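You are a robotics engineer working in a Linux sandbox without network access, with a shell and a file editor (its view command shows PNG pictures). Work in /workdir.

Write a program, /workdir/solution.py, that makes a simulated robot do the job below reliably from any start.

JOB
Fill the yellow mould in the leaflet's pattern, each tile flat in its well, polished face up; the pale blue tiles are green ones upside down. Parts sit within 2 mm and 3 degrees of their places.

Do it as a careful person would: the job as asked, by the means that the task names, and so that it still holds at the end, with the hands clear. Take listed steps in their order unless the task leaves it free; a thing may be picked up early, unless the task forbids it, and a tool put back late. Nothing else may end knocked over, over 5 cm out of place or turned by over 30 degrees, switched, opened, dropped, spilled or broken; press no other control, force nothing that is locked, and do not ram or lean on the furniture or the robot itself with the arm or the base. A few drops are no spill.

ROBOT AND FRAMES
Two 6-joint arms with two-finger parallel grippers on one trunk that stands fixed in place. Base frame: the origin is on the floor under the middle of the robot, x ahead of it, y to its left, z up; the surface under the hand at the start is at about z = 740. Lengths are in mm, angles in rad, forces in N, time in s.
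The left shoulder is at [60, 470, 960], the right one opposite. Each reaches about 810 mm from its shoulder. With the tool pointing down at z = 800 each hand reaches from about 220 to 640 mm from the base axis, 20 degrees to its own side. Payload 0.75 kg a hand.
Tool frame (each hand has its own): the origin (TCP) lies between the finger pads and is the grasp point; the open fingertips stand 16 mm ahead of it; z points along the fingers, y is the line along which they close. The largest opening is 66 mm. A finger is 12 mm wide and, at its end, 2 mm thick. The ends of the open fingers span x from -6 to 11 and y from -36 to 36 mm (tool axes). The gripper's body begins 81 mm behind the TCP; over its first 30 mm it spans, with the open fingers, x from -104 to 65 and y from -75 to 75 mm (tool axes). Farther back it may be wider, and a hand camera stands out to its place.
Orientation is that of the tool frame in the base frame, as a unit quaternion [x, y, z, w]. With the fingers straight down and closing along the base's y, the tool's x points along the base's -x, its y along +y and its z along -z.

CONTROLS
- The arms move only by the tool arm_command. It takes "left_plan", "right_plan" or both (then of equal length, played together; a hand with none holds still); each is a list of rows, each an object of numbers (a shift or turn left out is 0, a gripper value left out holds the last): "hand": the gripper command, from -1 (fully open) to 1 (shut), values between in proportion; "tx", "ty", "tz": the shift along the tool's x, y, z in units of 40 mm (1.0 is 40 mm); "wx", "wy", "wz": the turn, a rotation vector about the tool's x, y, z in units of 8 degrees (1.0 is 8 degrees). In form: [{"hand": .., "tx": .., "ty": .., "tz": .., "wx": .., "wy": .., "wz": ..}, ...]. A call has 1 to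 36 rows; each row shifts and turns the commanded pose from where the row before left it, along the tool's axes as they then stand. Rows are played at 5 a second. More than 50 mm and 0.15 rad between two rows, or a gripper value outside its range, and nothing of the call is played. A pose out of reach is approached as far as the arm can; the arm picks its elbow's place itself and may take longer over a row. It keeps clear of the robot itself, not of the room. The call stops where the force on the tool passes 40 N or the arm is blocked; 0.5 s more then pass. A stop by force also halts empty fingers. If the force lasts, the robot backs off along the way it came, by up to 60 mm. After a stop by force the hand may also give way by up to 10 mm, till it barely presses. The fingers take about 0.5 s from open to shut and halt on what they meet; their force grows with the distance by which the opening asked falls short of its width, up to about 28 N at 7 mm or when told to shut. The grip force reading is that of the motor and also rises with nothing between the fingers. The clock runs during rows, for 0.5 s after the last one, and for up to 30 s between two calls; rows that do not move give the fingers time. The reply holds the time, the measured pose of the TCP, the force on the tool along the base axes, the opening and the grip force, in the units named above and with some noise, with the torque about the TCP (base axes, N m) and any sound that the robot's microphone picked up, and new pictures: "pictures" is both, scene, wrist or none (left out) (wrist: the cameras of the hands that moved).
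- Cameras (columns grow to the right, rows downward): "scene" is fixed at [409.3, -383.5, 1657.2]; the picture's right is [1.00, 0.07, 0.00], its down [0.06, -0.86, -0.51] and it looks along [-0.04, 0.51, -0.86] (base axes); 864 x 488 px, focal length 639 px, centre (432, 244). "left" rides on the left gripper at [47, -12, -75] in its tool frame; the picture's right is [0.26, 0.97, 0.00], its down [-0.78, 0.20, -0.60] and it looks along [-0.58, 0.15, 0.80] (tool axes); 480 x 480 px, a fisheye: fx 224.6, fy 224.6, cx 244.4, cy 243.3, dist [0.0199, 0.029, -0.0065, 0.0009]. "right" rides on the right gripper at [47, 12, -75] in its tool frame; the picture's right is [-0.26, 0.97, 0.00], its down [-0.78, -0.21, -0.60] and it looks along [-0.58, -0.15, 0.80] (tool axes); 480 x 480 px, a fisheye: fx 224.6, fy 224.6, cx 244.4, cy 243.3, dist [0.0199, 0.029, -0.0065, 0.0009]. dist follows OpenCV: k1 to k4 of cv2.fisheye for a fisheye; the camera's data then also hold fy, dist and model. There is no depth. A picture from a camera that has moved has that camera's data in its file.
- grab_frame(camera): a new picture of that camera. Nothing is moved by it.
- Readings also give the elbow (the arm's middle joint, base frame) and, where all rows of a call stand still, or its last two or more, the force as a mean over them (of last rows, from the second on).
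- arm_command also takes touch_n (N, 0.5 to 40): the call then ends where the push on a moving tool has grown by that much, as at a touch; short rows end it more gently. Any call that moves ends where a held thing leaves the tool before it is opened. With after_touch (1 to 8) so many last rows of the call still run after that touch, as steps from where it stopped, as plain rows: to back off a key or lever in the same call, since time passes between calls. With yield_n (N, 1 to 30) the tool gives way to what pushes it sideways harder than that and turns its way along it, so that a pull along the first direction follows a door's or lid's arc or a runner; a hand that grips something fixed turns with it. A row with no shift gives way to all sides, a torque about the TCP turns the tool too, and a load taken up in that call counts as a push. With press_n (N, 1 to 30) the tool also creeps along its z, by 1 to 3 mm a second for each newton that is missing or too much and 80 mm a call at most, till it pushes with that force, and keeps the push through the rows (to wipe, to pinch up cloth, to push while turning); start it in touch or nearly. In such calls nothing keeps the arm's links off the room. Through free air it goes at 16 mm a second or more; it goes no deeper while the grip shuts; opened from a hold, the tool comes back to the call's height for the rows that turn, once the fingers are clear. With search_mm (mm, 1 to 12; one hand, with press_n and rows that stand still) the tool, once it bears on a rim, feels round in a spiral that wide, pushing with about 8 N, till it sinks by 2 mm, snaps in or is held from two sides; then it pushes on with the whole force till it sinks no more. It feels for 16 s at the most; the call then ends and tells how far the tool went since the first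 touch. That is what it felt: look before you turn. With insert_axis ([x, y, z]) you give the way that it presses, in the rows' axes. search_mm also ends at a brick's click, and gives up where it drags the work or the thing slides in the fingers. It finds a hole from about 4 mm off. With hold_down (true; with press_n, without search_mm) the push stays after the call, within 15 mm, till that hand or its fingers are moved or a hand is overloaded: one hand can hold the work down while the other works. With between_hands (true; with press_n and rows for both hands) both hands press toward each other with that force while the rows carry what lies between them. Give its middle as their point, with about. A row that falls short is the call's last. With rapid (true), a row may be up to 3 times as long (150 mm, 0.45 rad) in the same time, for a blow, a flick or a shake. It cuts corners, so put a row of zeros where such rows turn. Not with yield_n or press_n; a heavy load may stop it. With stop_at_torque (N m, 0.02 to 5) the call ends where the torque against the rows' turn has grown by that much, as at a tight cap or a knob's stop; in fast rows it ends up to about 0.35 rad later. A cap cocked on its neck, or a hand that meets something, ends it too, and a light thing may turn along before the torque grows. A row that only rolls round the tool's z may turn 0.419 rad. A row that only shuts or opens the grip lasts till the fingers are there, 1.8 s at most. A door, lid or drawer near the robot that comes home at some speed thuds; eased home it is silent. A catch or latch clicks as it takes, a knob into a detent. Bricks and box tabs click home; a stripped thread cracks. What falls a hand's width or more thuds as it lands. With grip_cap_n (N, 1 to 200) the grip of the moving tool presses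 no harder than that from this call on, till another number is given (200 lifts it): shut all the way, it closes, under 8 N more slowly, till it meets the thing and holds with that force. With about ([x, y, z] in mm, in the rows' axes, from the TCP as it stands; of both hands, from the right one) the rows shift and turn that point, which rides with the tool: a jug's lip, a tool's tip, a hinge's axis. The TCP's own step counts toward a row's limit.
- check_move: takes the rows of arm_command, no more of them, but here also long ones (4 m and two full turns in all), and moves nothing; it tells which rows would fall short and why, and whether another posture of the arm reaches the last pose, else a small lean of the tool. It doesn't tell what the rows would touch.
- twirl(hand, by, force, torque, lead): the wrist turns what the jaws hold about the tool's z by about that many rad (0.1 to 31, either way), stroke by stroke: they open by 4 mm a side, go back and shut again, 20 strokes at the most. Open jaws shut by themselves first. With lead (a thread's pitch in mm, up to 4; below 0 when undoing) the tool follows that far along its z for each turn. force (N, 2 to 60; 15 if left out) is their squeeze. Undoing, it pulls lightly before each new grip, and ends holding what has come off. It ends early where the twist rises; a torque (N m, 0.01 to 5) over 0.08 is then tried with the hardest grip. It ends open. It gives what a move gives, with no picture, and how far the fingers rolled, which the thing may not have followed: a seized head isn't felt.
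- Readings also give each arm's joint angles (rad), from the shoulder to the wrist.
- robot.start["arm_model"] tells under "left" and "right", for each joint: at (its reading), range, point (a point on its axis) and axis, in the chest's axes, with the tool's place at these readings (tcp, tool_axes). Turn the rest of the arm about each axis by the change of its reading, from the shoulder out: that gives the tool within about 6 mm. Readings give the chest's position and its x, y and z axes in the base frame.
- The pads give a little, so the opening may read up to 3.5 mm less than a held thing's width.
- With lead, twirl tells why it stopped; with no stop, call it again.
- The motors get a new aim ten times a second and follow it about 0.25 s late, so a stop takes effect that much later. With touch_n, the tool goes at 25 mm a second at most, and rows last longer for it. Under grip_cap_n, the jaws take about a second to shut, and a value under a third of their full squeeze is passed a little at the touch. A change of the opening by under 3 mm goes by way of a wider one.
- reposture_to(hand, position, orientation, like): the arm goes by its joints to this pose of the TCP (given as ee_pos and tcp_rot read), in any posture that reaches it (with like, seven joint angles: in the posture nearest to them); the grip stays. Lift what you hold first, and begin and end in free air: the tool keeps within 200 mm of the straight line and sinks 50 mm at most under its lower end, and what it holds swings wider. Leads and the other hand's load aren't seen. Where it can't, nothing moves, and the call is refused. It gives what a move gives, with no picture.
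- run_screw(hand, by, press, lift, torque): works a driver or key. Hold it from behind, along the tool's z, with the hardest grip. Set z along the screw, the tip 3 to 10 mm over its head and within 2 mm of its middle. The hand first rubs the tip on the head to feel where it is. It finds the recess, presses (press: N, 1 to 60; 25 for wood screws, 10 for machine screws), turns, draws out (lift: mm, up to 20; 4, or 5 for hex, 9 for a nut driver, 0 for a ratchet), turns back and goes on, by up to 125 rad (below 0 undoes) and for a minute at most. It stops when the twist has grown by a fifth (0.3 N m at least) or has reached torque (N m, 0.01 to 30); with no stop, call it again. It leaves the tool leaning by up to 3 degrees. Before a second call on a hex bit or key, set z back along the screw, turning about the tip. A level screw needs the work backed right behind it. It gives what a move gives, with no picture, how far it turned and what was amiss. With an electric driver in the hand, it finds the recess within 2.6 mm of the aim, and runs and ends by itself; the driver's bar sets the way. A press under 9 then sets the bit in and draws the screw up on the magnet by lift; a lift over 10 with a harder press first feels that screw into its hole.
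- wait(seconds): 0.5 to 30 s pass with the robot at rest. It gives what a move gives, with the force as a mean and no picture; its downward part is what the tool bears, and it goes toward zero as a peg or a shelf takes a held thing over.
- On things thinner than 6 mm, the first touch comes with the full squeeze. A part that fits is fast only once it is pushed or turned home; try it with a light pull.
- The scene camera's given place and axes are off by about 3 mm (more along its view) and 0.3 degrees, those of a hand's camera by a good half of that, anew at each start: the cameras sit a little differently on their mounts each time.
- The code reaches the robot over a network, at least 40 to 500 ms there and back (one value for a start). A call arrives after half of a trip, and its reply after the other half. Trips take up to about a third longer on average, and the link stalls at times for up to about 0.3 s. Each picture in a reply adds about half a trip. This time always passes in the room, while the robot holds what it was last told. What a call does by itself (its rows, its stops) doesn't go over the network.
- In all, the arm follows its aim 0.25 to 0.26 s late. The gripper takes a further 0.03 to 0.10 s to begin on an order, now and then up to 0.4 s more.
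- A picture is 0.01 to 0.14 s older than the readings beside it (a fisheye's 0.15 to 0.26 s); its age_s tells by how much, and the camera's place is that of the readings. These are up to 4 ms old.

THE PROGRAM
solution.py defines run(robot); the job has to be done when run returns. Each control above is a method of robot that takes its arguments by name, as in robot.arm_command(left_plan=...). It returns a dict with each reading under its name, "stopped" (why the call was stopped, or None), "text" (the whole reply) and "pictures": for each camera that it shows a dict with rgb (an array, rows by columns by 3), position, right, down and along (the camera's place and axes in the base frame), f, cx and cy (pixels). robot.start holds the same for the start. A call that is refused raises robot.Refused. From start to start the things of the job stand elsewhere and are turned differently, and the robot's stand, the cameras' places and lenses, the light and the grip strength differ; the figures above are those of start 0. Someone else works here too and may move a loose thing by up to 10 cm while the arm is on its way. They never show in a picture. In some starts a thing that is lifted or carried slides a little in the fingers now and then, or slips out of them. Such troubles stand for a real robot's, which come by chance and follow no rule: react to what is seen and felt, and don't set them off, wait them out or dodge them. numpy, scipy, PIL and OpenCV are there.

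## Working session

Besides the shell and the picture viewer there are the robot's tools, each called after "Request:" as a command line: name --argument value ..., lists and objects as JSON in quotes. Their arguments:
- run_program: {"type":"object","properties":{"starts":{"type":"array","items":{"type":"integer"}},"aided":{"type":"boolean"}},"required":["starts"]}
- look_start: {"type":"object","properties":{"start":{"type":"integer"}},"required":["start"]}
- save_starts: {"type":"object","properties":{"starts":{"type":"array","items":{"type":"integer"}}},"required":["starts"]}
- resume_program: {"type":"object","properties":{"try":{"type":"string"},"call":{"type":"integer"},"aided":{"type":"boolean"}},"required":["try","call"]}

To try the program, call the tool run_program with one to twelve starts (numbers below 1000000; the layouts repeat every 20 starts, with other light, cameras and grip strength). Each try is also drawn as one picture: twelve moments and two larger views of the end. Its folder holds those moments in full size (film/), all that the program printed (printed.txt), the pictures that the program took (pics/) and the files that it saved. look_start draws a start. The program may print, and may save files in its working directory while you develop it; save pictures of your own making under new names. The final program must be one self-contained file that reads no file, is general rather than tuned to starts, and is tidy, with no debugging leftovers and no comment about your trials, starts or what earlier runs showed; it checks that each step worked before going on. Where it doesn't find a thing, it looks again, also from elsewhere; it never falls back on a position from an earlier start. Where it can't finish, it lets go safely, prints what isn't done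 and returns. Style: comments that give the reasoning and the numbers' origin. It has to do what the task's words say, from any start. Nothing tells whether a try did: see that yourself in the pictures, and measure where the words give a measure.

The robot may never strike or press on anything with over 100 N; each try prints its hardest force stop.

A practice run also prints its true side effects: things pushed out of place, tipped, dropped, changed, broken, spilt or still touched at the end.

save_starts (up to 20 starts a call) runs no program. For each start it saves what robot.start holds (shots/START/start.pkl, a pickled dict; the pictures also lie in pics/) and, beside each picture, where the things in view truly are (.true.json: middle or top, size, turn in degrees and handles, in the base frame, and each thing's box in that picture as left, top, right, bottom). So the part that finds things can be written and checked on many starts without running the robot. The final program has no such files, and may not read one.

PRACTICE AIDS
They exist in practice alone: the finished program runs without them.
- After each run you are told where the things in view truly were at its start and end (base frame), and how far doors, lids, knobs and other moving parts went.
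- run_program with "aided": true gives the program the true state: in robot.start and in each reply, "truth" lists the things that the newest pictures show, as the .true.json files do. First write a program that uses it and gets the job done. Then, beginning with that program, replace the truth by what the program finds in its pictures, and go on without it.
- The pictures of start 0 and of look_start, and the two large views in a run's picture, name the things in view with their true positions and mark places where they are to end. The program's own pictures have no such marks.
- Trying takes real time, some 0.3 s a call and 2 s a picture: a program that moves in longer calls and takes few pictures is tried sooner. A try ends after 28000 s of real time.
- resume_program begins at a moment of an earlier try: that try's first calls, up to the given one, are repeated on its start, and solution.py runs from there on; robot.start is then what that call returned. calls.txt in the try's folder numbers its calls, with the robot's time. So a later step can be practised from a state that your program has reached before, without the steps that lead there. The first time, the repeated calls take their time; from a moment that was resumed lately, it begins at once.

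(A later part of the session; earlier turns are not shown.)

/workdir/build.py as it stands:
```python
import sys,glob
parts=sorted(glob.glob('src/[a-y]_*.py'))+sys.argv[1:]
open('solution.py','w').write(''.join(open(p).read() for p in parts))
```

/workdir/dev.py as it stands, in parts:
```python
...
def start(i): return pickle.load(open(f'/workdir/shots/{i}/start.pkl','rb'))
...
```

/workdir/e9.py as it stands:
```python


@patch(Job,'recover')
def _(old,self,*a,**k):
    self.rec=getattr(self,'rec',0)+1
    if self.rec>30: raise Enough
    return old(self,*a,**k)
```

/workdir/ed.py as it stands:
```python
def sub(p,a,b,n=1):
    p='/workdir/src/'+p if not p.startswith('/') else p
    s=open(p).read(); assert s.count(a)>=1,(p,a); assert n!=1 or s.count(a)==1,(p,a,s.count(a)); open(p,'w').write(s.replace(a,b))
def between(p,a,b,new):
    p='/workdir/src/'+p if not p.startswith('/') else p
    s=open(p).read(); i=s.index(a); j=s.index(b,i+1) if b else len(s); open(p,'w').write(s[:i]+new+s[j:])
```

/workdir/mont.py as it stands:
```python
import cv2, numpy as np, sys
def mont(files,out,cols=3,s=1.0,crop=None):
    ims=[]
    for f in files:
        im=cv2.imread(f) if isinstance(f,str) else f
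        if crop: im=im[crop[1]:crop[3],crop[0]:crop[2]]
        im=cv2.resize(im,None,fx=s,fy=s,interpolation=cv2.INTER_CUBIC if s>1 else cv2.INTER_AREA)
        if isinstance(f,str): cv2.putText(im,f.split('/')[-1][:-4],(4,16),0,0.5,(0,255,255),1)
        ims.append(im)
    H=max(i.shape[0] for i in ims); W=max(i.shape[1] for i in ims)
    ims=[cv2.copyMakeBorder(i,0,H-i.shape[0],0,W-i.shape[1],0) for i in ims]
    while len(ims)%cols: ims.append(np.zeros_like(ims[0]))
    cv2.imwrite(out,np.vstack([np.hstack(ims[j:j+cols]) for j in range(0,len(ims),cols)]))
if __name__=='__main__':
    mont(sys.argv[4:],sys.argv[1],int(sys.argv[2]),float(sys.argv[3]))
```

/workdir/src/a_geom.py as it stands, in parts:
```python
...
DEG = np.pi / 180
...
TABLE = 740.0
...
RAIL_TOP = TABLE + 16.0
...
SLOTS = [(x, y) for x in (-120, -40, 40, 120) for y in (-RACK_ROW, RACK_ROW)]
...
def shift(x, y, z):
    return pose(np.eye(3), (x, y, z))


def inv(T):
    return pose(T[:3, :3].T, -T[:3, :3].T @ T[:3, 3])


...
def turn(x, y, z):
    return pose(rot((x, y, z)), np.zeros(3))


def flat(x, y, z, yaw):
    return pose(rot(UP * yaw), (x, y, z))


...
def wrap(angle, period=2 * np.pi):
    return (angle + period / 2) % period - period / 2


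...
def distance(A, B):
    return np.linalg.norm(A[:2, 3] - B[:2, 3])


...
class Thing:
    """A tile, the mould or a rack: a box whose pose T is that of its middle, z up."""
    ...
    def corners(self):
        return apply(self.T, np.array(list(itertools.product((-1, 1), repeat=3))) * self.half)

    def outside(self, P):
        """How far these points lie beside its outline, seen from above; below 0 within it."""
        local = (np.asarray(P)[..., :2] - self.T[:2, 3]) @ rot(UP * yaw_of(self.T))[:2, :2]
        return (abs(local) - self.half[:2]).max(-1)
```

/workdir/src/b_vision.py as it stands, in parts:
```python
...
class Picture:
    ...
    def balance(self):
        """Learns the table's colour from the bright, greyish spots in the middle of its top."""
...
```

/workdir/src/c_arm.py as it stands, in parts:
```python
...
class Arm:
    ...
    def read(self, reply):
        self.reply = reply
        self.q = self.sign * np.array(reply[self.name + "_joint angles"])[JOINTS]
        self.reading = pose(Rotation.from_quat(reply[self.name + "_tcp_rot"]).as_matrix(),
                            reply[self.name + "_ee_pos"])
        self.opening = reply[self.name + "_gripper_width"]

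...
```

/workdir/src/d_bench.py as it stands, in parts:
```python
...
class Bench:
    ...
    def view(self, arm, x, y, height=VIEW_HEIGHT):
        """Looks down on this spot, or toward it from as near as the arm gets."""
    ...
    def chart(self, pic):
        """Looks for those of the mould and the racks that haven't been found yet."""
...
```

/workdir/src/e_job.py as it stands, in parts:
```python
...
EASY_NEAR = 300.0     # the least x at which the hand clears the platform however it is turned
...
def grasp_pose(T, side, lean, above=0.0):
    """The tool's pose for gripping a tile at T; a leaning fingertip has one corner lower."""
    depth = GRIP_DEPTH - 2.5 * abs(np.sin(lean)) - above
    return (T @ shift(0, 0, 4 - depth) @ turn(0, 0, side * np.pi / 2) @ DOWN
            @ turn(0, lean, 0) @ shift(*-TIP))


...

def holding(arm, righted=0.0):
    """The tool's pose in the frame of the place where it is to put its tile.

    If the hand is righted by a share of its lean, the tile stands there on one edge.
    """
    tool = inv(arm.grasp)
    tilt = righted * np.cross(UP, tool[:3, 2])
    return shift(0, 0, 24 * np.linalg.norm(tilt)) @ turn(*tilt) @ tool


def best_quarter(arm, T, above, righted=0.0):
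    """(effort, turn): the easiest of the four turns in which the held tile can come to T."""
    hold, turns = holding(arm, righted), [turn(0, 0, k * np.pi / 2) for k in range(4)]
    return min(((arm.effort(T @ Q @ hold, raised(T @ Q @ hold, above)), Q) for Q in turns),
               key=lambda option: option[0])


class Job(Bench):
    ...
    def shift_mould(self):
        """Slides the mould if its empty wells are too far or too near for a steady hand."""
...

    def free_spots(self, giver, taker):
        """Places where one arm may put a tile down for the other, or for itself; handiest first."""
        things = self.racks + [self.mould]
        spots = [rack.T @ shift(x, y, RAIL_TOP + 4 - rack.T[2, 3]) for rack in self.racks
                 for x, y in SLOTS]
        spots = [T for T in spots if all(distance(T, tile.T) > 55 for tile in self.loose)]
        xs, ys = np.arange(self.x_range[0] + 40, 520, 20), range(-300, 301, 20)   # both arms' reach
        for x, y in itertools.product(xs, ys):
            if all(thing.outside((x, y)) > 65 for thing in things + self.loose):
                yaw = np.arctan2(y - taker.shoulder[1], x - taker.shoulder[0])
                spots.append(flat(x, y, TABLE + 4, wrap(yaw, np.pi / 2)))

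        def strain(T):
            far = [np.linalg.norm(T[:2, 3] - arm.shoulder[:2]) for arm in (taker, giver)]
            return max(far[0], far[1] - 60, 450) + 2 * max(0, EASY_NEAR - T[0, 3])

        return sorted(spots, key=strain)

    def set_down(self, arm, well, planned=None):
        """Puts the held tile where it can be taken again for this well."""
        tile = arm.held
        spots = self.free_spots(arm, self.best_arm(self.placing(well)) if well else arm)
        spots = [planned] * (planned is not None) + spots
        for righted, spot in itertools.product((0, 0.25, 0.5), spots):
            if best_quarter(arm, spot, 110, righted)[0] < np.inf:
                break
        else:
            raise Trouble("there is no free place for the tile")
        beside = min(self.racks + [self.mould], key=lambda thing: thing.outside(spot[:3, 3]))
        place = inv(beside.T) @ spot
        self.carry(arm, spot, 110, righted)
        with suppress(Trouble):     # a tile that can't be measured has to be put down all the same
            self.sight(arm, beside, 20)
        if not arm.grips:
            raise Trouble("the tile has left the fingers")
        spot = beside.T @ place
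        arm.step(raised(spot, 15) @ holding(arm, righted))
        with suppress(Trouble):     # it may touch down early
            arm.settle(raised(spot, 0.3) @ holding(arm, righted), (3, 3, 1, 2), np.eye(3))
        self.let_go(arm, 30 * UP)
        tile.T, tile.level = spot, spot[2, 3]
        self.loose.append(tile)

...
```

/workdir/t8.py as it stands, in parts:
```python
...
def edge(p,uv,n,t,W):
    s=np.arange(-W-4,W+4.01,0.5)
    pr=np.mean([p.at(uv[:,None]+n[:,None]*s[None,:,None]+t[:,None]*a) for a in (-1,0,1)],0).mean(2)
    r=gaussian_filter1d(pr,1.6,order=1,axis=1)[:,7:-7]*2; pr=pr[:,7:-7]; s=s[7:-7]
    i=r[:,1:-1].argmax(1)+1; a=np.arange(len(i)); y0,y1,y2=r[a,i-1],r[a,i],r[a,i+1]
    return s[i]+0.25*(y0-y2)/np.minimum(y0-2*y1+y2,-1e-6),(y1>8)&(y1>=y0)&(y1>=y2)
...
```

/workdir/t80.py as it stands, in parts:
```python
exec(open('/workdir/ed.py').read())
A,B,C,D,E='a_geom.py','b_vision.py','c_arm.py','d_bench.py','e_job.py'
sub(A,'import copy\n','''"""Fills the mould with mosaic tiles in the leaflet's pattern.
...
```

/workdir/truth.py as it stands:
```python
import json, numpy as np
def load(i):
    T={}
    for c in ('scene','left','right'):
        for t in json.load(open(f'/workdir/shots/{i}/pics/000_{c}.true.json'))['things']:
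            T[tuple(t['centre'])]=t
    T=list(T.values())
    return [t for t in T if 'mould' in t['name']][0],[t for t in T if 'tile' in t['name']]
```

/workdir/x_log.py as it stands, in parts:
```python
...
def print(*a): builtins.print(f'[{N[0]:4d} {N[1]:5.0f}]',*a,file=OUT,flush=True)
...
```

View /workdir/runs/024_start101/film.png

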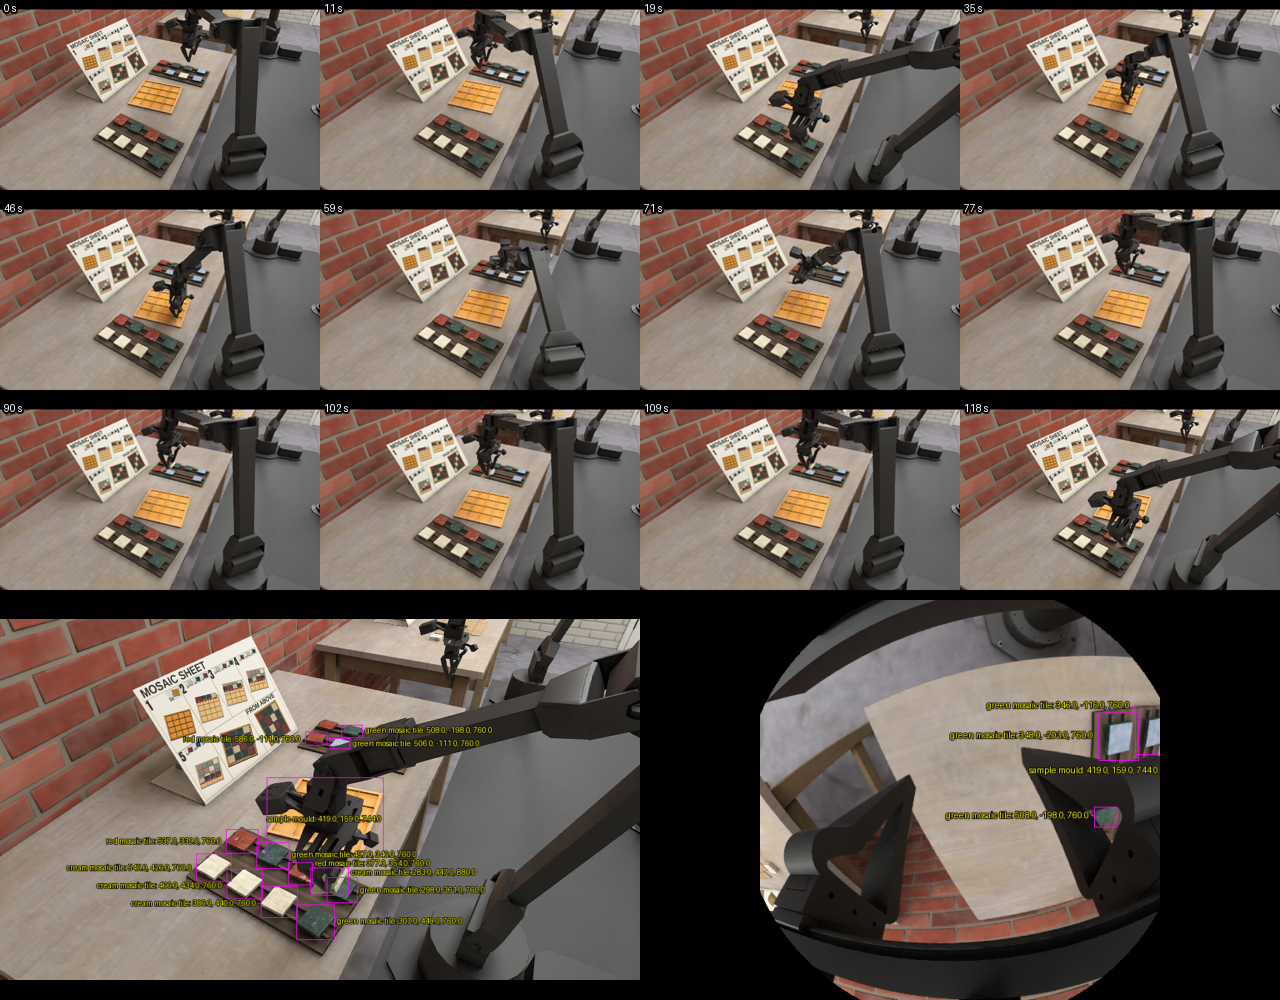

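```bash
cd /workdir && cat dev.py rv.py | head -60; grep -n -A12 "  pick" runs/024_start121/log.txt | cut -c1-150 | head -30; python3 - <<'E'
import re,glob
rows=[]
for f in sorted(glob.glob('runs/02[1-4]_start*/log.txt')):
    lean=None; d=None
    for l in open(f):
        m=re.search(r'\(\d, \d\) \w+ (\w+) (True|False) (\w+) (-?\d+)',l)
        if m: lean=int(m[4]); col=m[1]; d=None
        m=re.search(r'gripped \S+ depth (\S+)',l)
        if m and lean is not None and col!='blue': d=float(m[1])
        m=re.search(r'state .* depth (\S+)',l)
        if m and d is not None: rows.append((lean,d,float(m[1]))); d=None; lean=None
import numpy as np
r=np.array(rows)
for L in np.unique(r[:,0]):
    k=r[r[:,0]==L]; print(int(L),len(k),'grip',np.round(np.percentile(k[:,1],[5,50,95]),1),'then',np.round(np.percentile(k[:,2],[5,50,95]),1),'>8:',(k[:,2]>8).sum())
E
```

```text
import pickle, json, glob, sys, time
for f in sorted(glob.glob('/workdir/src/[a-y]_*.py')): exec(compile(open(f).read(),f,'exec'))
np.set_printoptions(precision=2, suppress=True, linewidth=170)
from mont import mont
from truth import load
def start(i): return pickle.load(open(f'/workdir/shots/{i}/start.pkl','rb'))
def loadpic(f):
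    d=json.load(open(f[:-4]+'.json')); d['rgb']=cv2.imread(f)[...,::-1].copy(); return Picture(d)

def overlay(pic,things,s=2,tiles=()):
    im=pic.rgb[...,::-1]*(0.6+0.4*pic.usable[...,None]); im=cv2.resize(im.astype(np.uint8),None,fx=s,fy=s,interpolation=cv2.INTER_CUBIC)
    for t in things:
        r=outline(t,apply(inv(t.T),pic.T[:3,3])); P=apply(t.T,r[:,:3]); k=~hidden(P,pic.T[:3,3],[x for x in tiles if x is not t])
        for u in pic.pixels(P[k]): cv2.circle(im,tuple(int(((a+.5)*s-.5)*16) for a in u),10,(255,255,0),-1,cv2.LINE_AA,4)
    return im
def logpic(e,s=0):
    p=Picture(start(s)['pictures'][e['arm']]); p.rgb=e['rgb'].astype(np.float32); p.T=e['cam']; p.table=e['table']; p.hide_gripper(e['mount'],e['opening']); return p
def crop(pic,thing,z=4,r=85,things=None,gain=1.0,tiles=()):
    u=pic.pixels(thing.T[:3,3]); im=overlay(pic,things if things is not None else [thing],z,tiles)
    im=cv2.copyMakeBorder(im,r*z,r*z,r*z,r*z,0); x,y=(np.clip(u,0,479)*z).astype(int)
    return np.clip(im[y:y+2*r*z,x:x+2*r*z]*float(gain),0,255).astype(np.uint8)
# replay helpers
exec(open('/workdir/dev.py').read())
def getlog(run):
    d=f'/workdir/runs/{run}'.rstrip('/'); return d,pickle.load(open(d+'/log.pkl','rb'))
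def picof(d,LOG,n):
    e=[e for e in LOG if e['k']=='look' and e['n']==n][0]
    k=[x['n'] for x in LOG if x['k']=='look'].index(n)
    fs=[f for f in sorted(glob.glob(d+'/pics/*.png'),key=lambda f:int(f.split('/')[-1].split('_')[0])) if '/000_' not in f and 'scene' not in f]
    p=loadpic(fs[k]); p.T=e['cam']; p.table=e['table']; p.hide_gripper(e['mount'],e['opening']); p.e=e
    return p
def thingof(e,key='after'):
    t=Thing(e['colour'],e[key]); t.filled={w:None for w in e['filled']}; return t
def show(d,LOG,n,s=2,key='after'):
    p=picof(d,LOG,n); ms=[e for e in LOG if e['k']=='match' and e['n']==n]
    im=None
    for e in ms:
        p.T=e['cam']
        o=overlay(p,[thingof(e,key)],s,e['loose'] if e['colour'] in('mould','rack') else [])
        if im is None: im=o
        else:
            base=overlay(p,[],s); m=(o!=base).any(2); im[m]=o[m]
    return im if im is not None else overlay(p,[],s)
def zoom(d,LOG,n,z=4,r=90,which=0,key='after',gain=1.0,raw=False):
    p=picof(d,LOG,n); ms=[e for e in LOG if e['k']=='match' and e['n']==n]; e=ms[which]; p.T=e['cam']
    t=thingof(e,key); ts=[] if raw else [t]+[thingof(x) for x in ms if x['colour'] in('mould',)][-1:]
    im=crop(p,t,z,r,ts,gain); cv2.putText(im,str(n),(5,20),0,0.7,(255,255,255),2); return im
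PAT=dict(zip(WELLS,[dict(R='red',G='green',C='cream')[c] for c in 'CGGRGCRGGRCGRGGC']))
def thingof(e,key='after'):
    t=Thing(e['colour'],e[key]); t.filled={w:Thing(PAT[w],np.eye(4)) for w in e['filled']}; return t
def replay(run,n,which=-1):
    d,L=getlog(run.replace('/','_start')+'/'); p=picof(d,L,n); ms=[e for e in L if e['k']=='match' and e['n']==n]
    for h in ms:
        if h['held']: p.T=h['cam']; hh=h
    if any(h['held'] for h in ms) and not ms[which]['held']: p.hide(thingof(hh))
    e=ms[which]; p.T=e['cam']; return p,e,thingof(e,'before')
31:[  31    53]   pick
32-[  33    62]     match cream  30 0.66 [-6.5  3.2 -1.6] [ 0.0  0.9 -1.1]
33-[  33    62]   grip
34-[  34    64]       step [ -5.5   2.6 -34.3] miss [-1.4  0.5  1.6] [-0.3 -0.4 -0.2] F [ 1.8 -2.7  2.8]
35-[  35    65]       step [ 1.4 -0.5 -1.6] miss [-1.1 -0.8  0.9] [-0.1 -0.2 -0.4] F [-10.0  13.3   3.8]
36-[  36    66]       step [ 1.1  0.8 -0.9] miss [-1.2 -0.4 -0.2] [ 0.2 -0.1 -0.4] F [ 5.3 -8.0 -0.8]
37-[  37    66]     match cream  0 0.96 [-0.1 -0.3  0.1] [-0.1  0.4 -0.1]
38-[  38    68]   gripped 46.6 depth 6.2
39-[  39    69]       step [ 0.0  0.0 25.0] miss [-0.4  0.9 -1.9] [0.2 0.2 0.0] F [ 5.4 -7.4 -5.5]
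40-[  39    69]   insert
41-[  41    74]     match cream held 0 0.87 [ 2.0 -0.4  2.6] [-0.9  0.1  0.2]
42-[  41    74]     match mould  30 0.97 [ 3.7 -0.5 -0.0] [-0.1 -1.1 -0.1]
43-[  41    74]    state [-1.3 -1.9] h 68.6 [-0.7  1.6  0.3] depth 8.5
-45 1 grip [6.9 6.9 6.9] then [7. 7. 7.] >8: 0
-35 3 grip [5.5 6.2 6.6] then [8.2 8.5 9. ] >8: 3
-30 1 grip [6.2 6.2 6.2] then [6.3 6.3 6.3] >8: 0
-25 3 grip [5.  5.2 5.6] then [5.  5.6 5.7] >8: 0
-20 13 grip [4.5 5.1 6.3] then [3.7 5.6 7.2] >8: 0
-15 14 grip [3.4 5.  5.5] then [3.9 5.2 6. ] >8: 0
-10 30 grip [4.1 5.  5.8] then [4.1 5.3 6.7] >8: 0
-5 57 grip [3.9 4.8 5.8] then [3.9 4.8 6.1] >8: 0
0 357 grip [3.5 4.7 5.7] then [3.6 4.8 6.2] >8: 1
5 12 grip [3.6 4.6 5.4] then [3.8 4.8 6.2] >8: 0
10 8 grip [4.3 5.2 6.2] then [4.6 5.5 7.1] >8: 0
15 5 grip [4.2 4.9 5.9] then [3.6 4.9 6.1] >8: 0
20 9 grip [4.8 5.1 6. ] then [4.1 6.1 8. ] >8: 1
25 8 grip [5.3 5.6 6.3] then [6.5 7.6 8.5] >8: 3
30 1 grip [5.8 5.8 5.8] then [7.4 7.4 7.4] >8: 0
35 1 grip [5.9 5.9 5.9] then [5.9 5.9 5.9] >8: 0
```

```bash
cd /workdir && cat > t81.py <<'E'
exec(open('/workdir/ed.py').read())
E='e_job.py'
between(E,'    def free_spots(','    def set_down(','''    def free_spots(self, giver, taker):
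        """Places where one arm may put a tile down for the other, or for itself; handiest first.

        On the table a tile needs 34 mm around it and the open fingers 36; 65 mm leave a clear view.
        """
        slots = [rack.T @ shift(x, y, RAIL_TOP + 4 - rack.T[2, 3]) for rack in self.racks
                 for x, y in SLOTS]
        spots = [(T, 0) for T in slots if all(distance(T, tile.T) > 55 for tile in self.loose)]
        xs, ys = np.arange(self.x_range[0] + 40, 520, 20), range(-300, 301, 10)   # both arms' reach
        for x, y in itertools.product(xs, ys):
            room = min(thing.outside((x, y)) for thing in self.racks + [self.mould] + self.loose)
            if room > 42:
                yaw = np.arctan2(y - taker.shoulder[1], x - taker.shoulder[0])
                spots.append((flat(x, y, TABLE + 4, wrap(yaw, np.pi / 2)), max(0, 65 - room)))

        def strain(T, tight):
            far = [np.linalg.norm(T[:2, 3] - arm.shoulder[:2]) for arm in (taker, giver)]
            return max(far[0], far[1] - 60, 450) + 2 * max(0, EASY_NEAR - T[0, 3]) + 3 * tight

        return [T for T, _ in sorted(spots, key=lambda spot: strain(*spot))]

''')
sub(E,'itertools.product((0, 0.25, 0.5), spots)','itertools.product((0, 0.25, 0.5, 0.75, 1), spots)')
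E
python3 t81.py; cat > t82.py <<'E'
# is there always a place to put a tile down?  (all slots full, after the mould's shift)
exec(open('/workdir/dev.py').read())
class R: pass
for i in map(int,sys.argv[1:]):
    r=R(); r.start=start(i); j=Job(r)
    pic=Picture(r.start['pictures']['scene']); pic.balance(); j.chart(pic)
    m,_=load(i); j.mould=Thing('mould',flat(*m['centre'],wrap(m['yaw']*DEG,np.pi/2)))
    xs=np.concatenate([t.corners()[:,0] for t in j.racks+[j.mould]]); j.x_range=xs.min(),xs.max()
    j.loose=[Thing('red',rack.T@shift(x,y,RAIL_TOP+4-rack.T[2,3])) for rack in j.racks for x,y in SLOTS]
    j.straddle=lambda *a:j.left; j.pinch=j.let_go=j.sight=j.view=j.slide=lambda *a:None
    j.shift_mould()
    out=[]
    for arm in j.arms:
        t0=time.time(); spots=j.free_spots(arm,j.left); t0=time.time()-t0; row=''
        for lean in (-45,-35,-20,0,20,35):
            arm.grasp=inv(grasp_pose(np.eye(4),0,lean*DEG))
            k=next((k for k,righted in enumerate((0,.25,.5,.75,1)) for s in spots if best_quarter(arm,s,110,righted)[0]<np.inf),'X'); row+=str(k)
        out.append(row)
    print(i,len(spots),f'{t0:.1f}s',out,j.mould.T[:2,3].round(),[s[:2,3].round() for s in spots[:2]],flush=True)
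E
(OMP_NUM_THREADS=1 python3 t82.py 0 1 2 3 4 5 6 7 8 9 > o1.txt & OMP_NUM_THREADS=1 python3 t82.py 10 11 12 13 14 15 16 17 18 19 > o2.txt; wait); cat o1.txt o2.txt
```

```text
0 130 0.3s ['100001', '100001'] [412. 215.] [array([456.,  60.]), array([476.,  60.])]
1 47 0.3s ['100001', '100001'] [428. 148.] [array([297., -20.]), array([337., -20.])]
2 50 0.3s ['100001', '100001'] [361.  55.] [array([518.,  40.]), array([518.,  30.])]
3 32 0.2s ['100001', '100001'] [487. 131.] [array([383., -10.]), array([383., -20.])]
4 105 0.3s ['100001', '100001'] [428. 104.] [array([254.,  30.]), array([254.,  40.])]
5 29 0.3s ['100001', '10XXX1'] [402. -29.] [array([333., 140.]), array([333., 130.])]
6 58 0.2s ['100001', '100001'] [490. 177.] [array([405.,  20.]), array([405.,  10.])]
7 23 0.2s ['100XXX', '100001'] [418. 126.] [array([428., -30.]), array([448., -30.])]
8 115 0.3s ['100001', '100001'] [400. 114.] [array([257., 170.]), array([257., 180.])]
9 51 0.3s ['100001', '100001'] [400. 109.] [array([309., 260.]), array([289., 260.])]
10 33 0.2s ['100001', '100001'] [456.  95.] [array([342., -40.]), array([342., -50.])]
11 190 0.4s ['100XXX', '100001'] [374. 215.] [array([ 310., -190.]), array([ 310., -180.])]
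12 143 0.3s ['100001', '100001'] [427. 233.] [array([303.,  60.]), array([323.,  60.])]
13 110 0.3s ['100001', '100001'] [486. 207.] [array([348.,  80.]), array([348.,  70.])]
14 188 0.4s ['100001', '100001'] [400. 224.] [array([303.,  70.]), array([323.,  70.])]
15 63 0.4s ['100001', '100X01'] [407.  19.] [array([248.,  30.]), array([248.,  20.])]
16 101 0.3s ['100001', '100001'] [422. 198.] [array([362.,  50.]), array([382.,  50.])]
17 82 0.3s ['100001', '100001'] [403. 102.] [array([323., -80.]), array([303., -70.])]
18 125 0.2s ['100001', '100001'] [386. 148.] [array([291.,  10.]), array([311.,   0.])]
19 112 0.3s ['100001', '100001'] [431. 146.] [array([283.,  40.]), array([283.,  50.])]
```

```bash
cd /workdir && cat > t83.py <<'E'
exec(open('/workdir/ed.py').read())
E='e_job.py'
between(E,'def holding(','def best_quarter(','''def holding(arm, tip=0.0):
    """The tool's pose in the frame of the place where it is to put its tile.

    If the hand is tipped about the line on which its fingers close, the tile stands on one edge.
    """
    tool = inv(arm.grasp)
    return shift(0, 0, 24 * abs(np.sin(tip))) @ turn(*tip * tool[:3, 1]) @ tool


''')
sub(E,'''        for righted, spot in itertools.product((0, 0.25, 0.5, 0.75, 1), spots):
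''','''        # If no place is within reach with the tile level, it goes down tipped and falls flat.
        for tip, spot in itertools.product(sorted(np.arange(-5, 6) / 5, key=abs), spots):
''')
sub(E,'righted','tip',0)
E
python3 t83.py; grep -n "tip" src/e_job.py; sed -i "s/enumerate((0,.25,.5,.75,1))/enumerate(sorted(np.arange(-5,6)\/5,key=abs))/; s/'X'); row+=str(k)/'X'); row+=str(k) if k=='X' else str((k+1)\/\/2)/; s/(-45,-35,-20,0,20,35)/(-70,-45,-35,-20,0,20,35,70)/" t82.py
(OMP_NUM_THREADS=1 python3 t82.py 0 1 2 3 4 5 6 7 8 9 > o1.txt & OMP_NUM_THREADS=1 python3 t82.py 10 11 12 13 14 15 16 17 18 19 > o2.txt; wait); cut -c1-50 o1.txt o2.txt
```

```text
5:GRIP_DEPTH = 4.5    # of the fingertips below a tile's top: they don't fit between seated tiles
19:MAX_DEPTH = 7.5       # deeper fingertips land on the ribs before that corner is in
27:    """The tool's pose for gripping a tile at T; a leaning fingertip has one corner lower."""
40:    """How far below the held tile's top the fingertips reach."""
44:def holding(arm, tip=0.0):
47:    If the hand is tipped about the line on which its fingers close, the tile stands on one edge.
50:    return shift(0, 0, 24 * abs(np.sin(tip))) @ turn(*tip * tool[:3, 1]) @ tool
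53:def best_quarter(arm, T, above, tip=0.0):
55:    hold, turns = holding(arm, tip), [turn(0, 0, k * np.pi / 2) for k in range(4)]
88:        tips = TIP + [(x, y, 0) for x in (-TIP_HALF, TIP_HALF) for y in (-35, -27, 27, 35)]
95:                P = apply(G, tips)
163:    def carry(self, arm, T, above, tip=0.0):
165:        arm.grasp = arm.grasp @ inv(best_quarter(arm, T, above, tip)[1])
166:        self.go(arm, raised(T @ holding(arm, tip), above))
172:        if arm.held.colour == "blue":       # tipped a little, a face no longer mirrors the lamp
173:            arm.step(min((arm.pose @ turn(tip, 0, 0) for tip in (-0.3, 0.3)), key=arm.stretch))
383:            tips = apply(before, [(*spot + y * along, 0) for y in (-35, 35)])
385:                    or any(thing.outside(tips).min() < 15 for thing in self.racks + self.loose)):
424:        # If no place is within reach with the tile level, it goes down tipped and falls flat.
425:        for tip, spot in itertools.product(sorted(np.arange(-5, 6) / 5, key=abs), spots):
426:            if best_quarter(arm, spot, 110, tip)[0] < np.inf:
432:        self.carry(arm, spot, 110, tip)
438:        arm.step(raised(spot, 15) @ holding(arm, tip))
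440:            arm.settle(raised(spot, 0.3) @ holding(arm, tip), (3, 3, 1, 2), np.eye(3))
0 130 0.3s ['21000014', '21000014'] [412. 215.] [a
1 47 0.3s ['21000014', '21000014'] [428. 148.] [ar
2 50 0.3s ['21000014', '21000014'] [361.  55.] [ar
3 32 0.4s ['21000014', '21000014'] [487. 131.] [ar
4 105 0.4s ['21000014', '21000014'] [428. 104.] [a
5 29 0.3s ['21000014', '2101215X'] [402. -29.] [ar
6 58 0.2s ['21000014', '21000014'] [490. 177.] [ar
7 23 0.3s ['3100135X', '21000014'] [418. 126.] [ar
8 115 0.3s ['21000014', '21000014'] [400. 114.] [a
9 51 0.3s ['21000014', '21000014'] [400. 109.] [ar
10 33 0.3s ['21000014', '21000014'] [456.  95.] [a
11 190 0.4s ['2100134X', '21000014'] [374. 215.] [
12 143 0.3s ['21000014', '21000014'] [427. 233.] [
13 110 0.2s ['21000014', '21000014'] [486. 207.] [
14 188 0.4s ['21000014', '21000014'] [400. 224.] [
15 63 0.4s ['21000014', '21001014'] [407.  19.] [a
16 101 0.3s ['21000014', '21000014'] [422. 198.] [
17 82 0.3s ['21000014', '21000014'] [403. 102.] [a
18 125 0.2s ['21000014', '21000014'] [386. 148.] [
19 112 0.3s ['21000014', '21000014'] [431. 146.] [
```

```bash
cd /workdir && python3 build.py x_log.py e9.py && rm -f log.txt
```

```text
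(no output)
```

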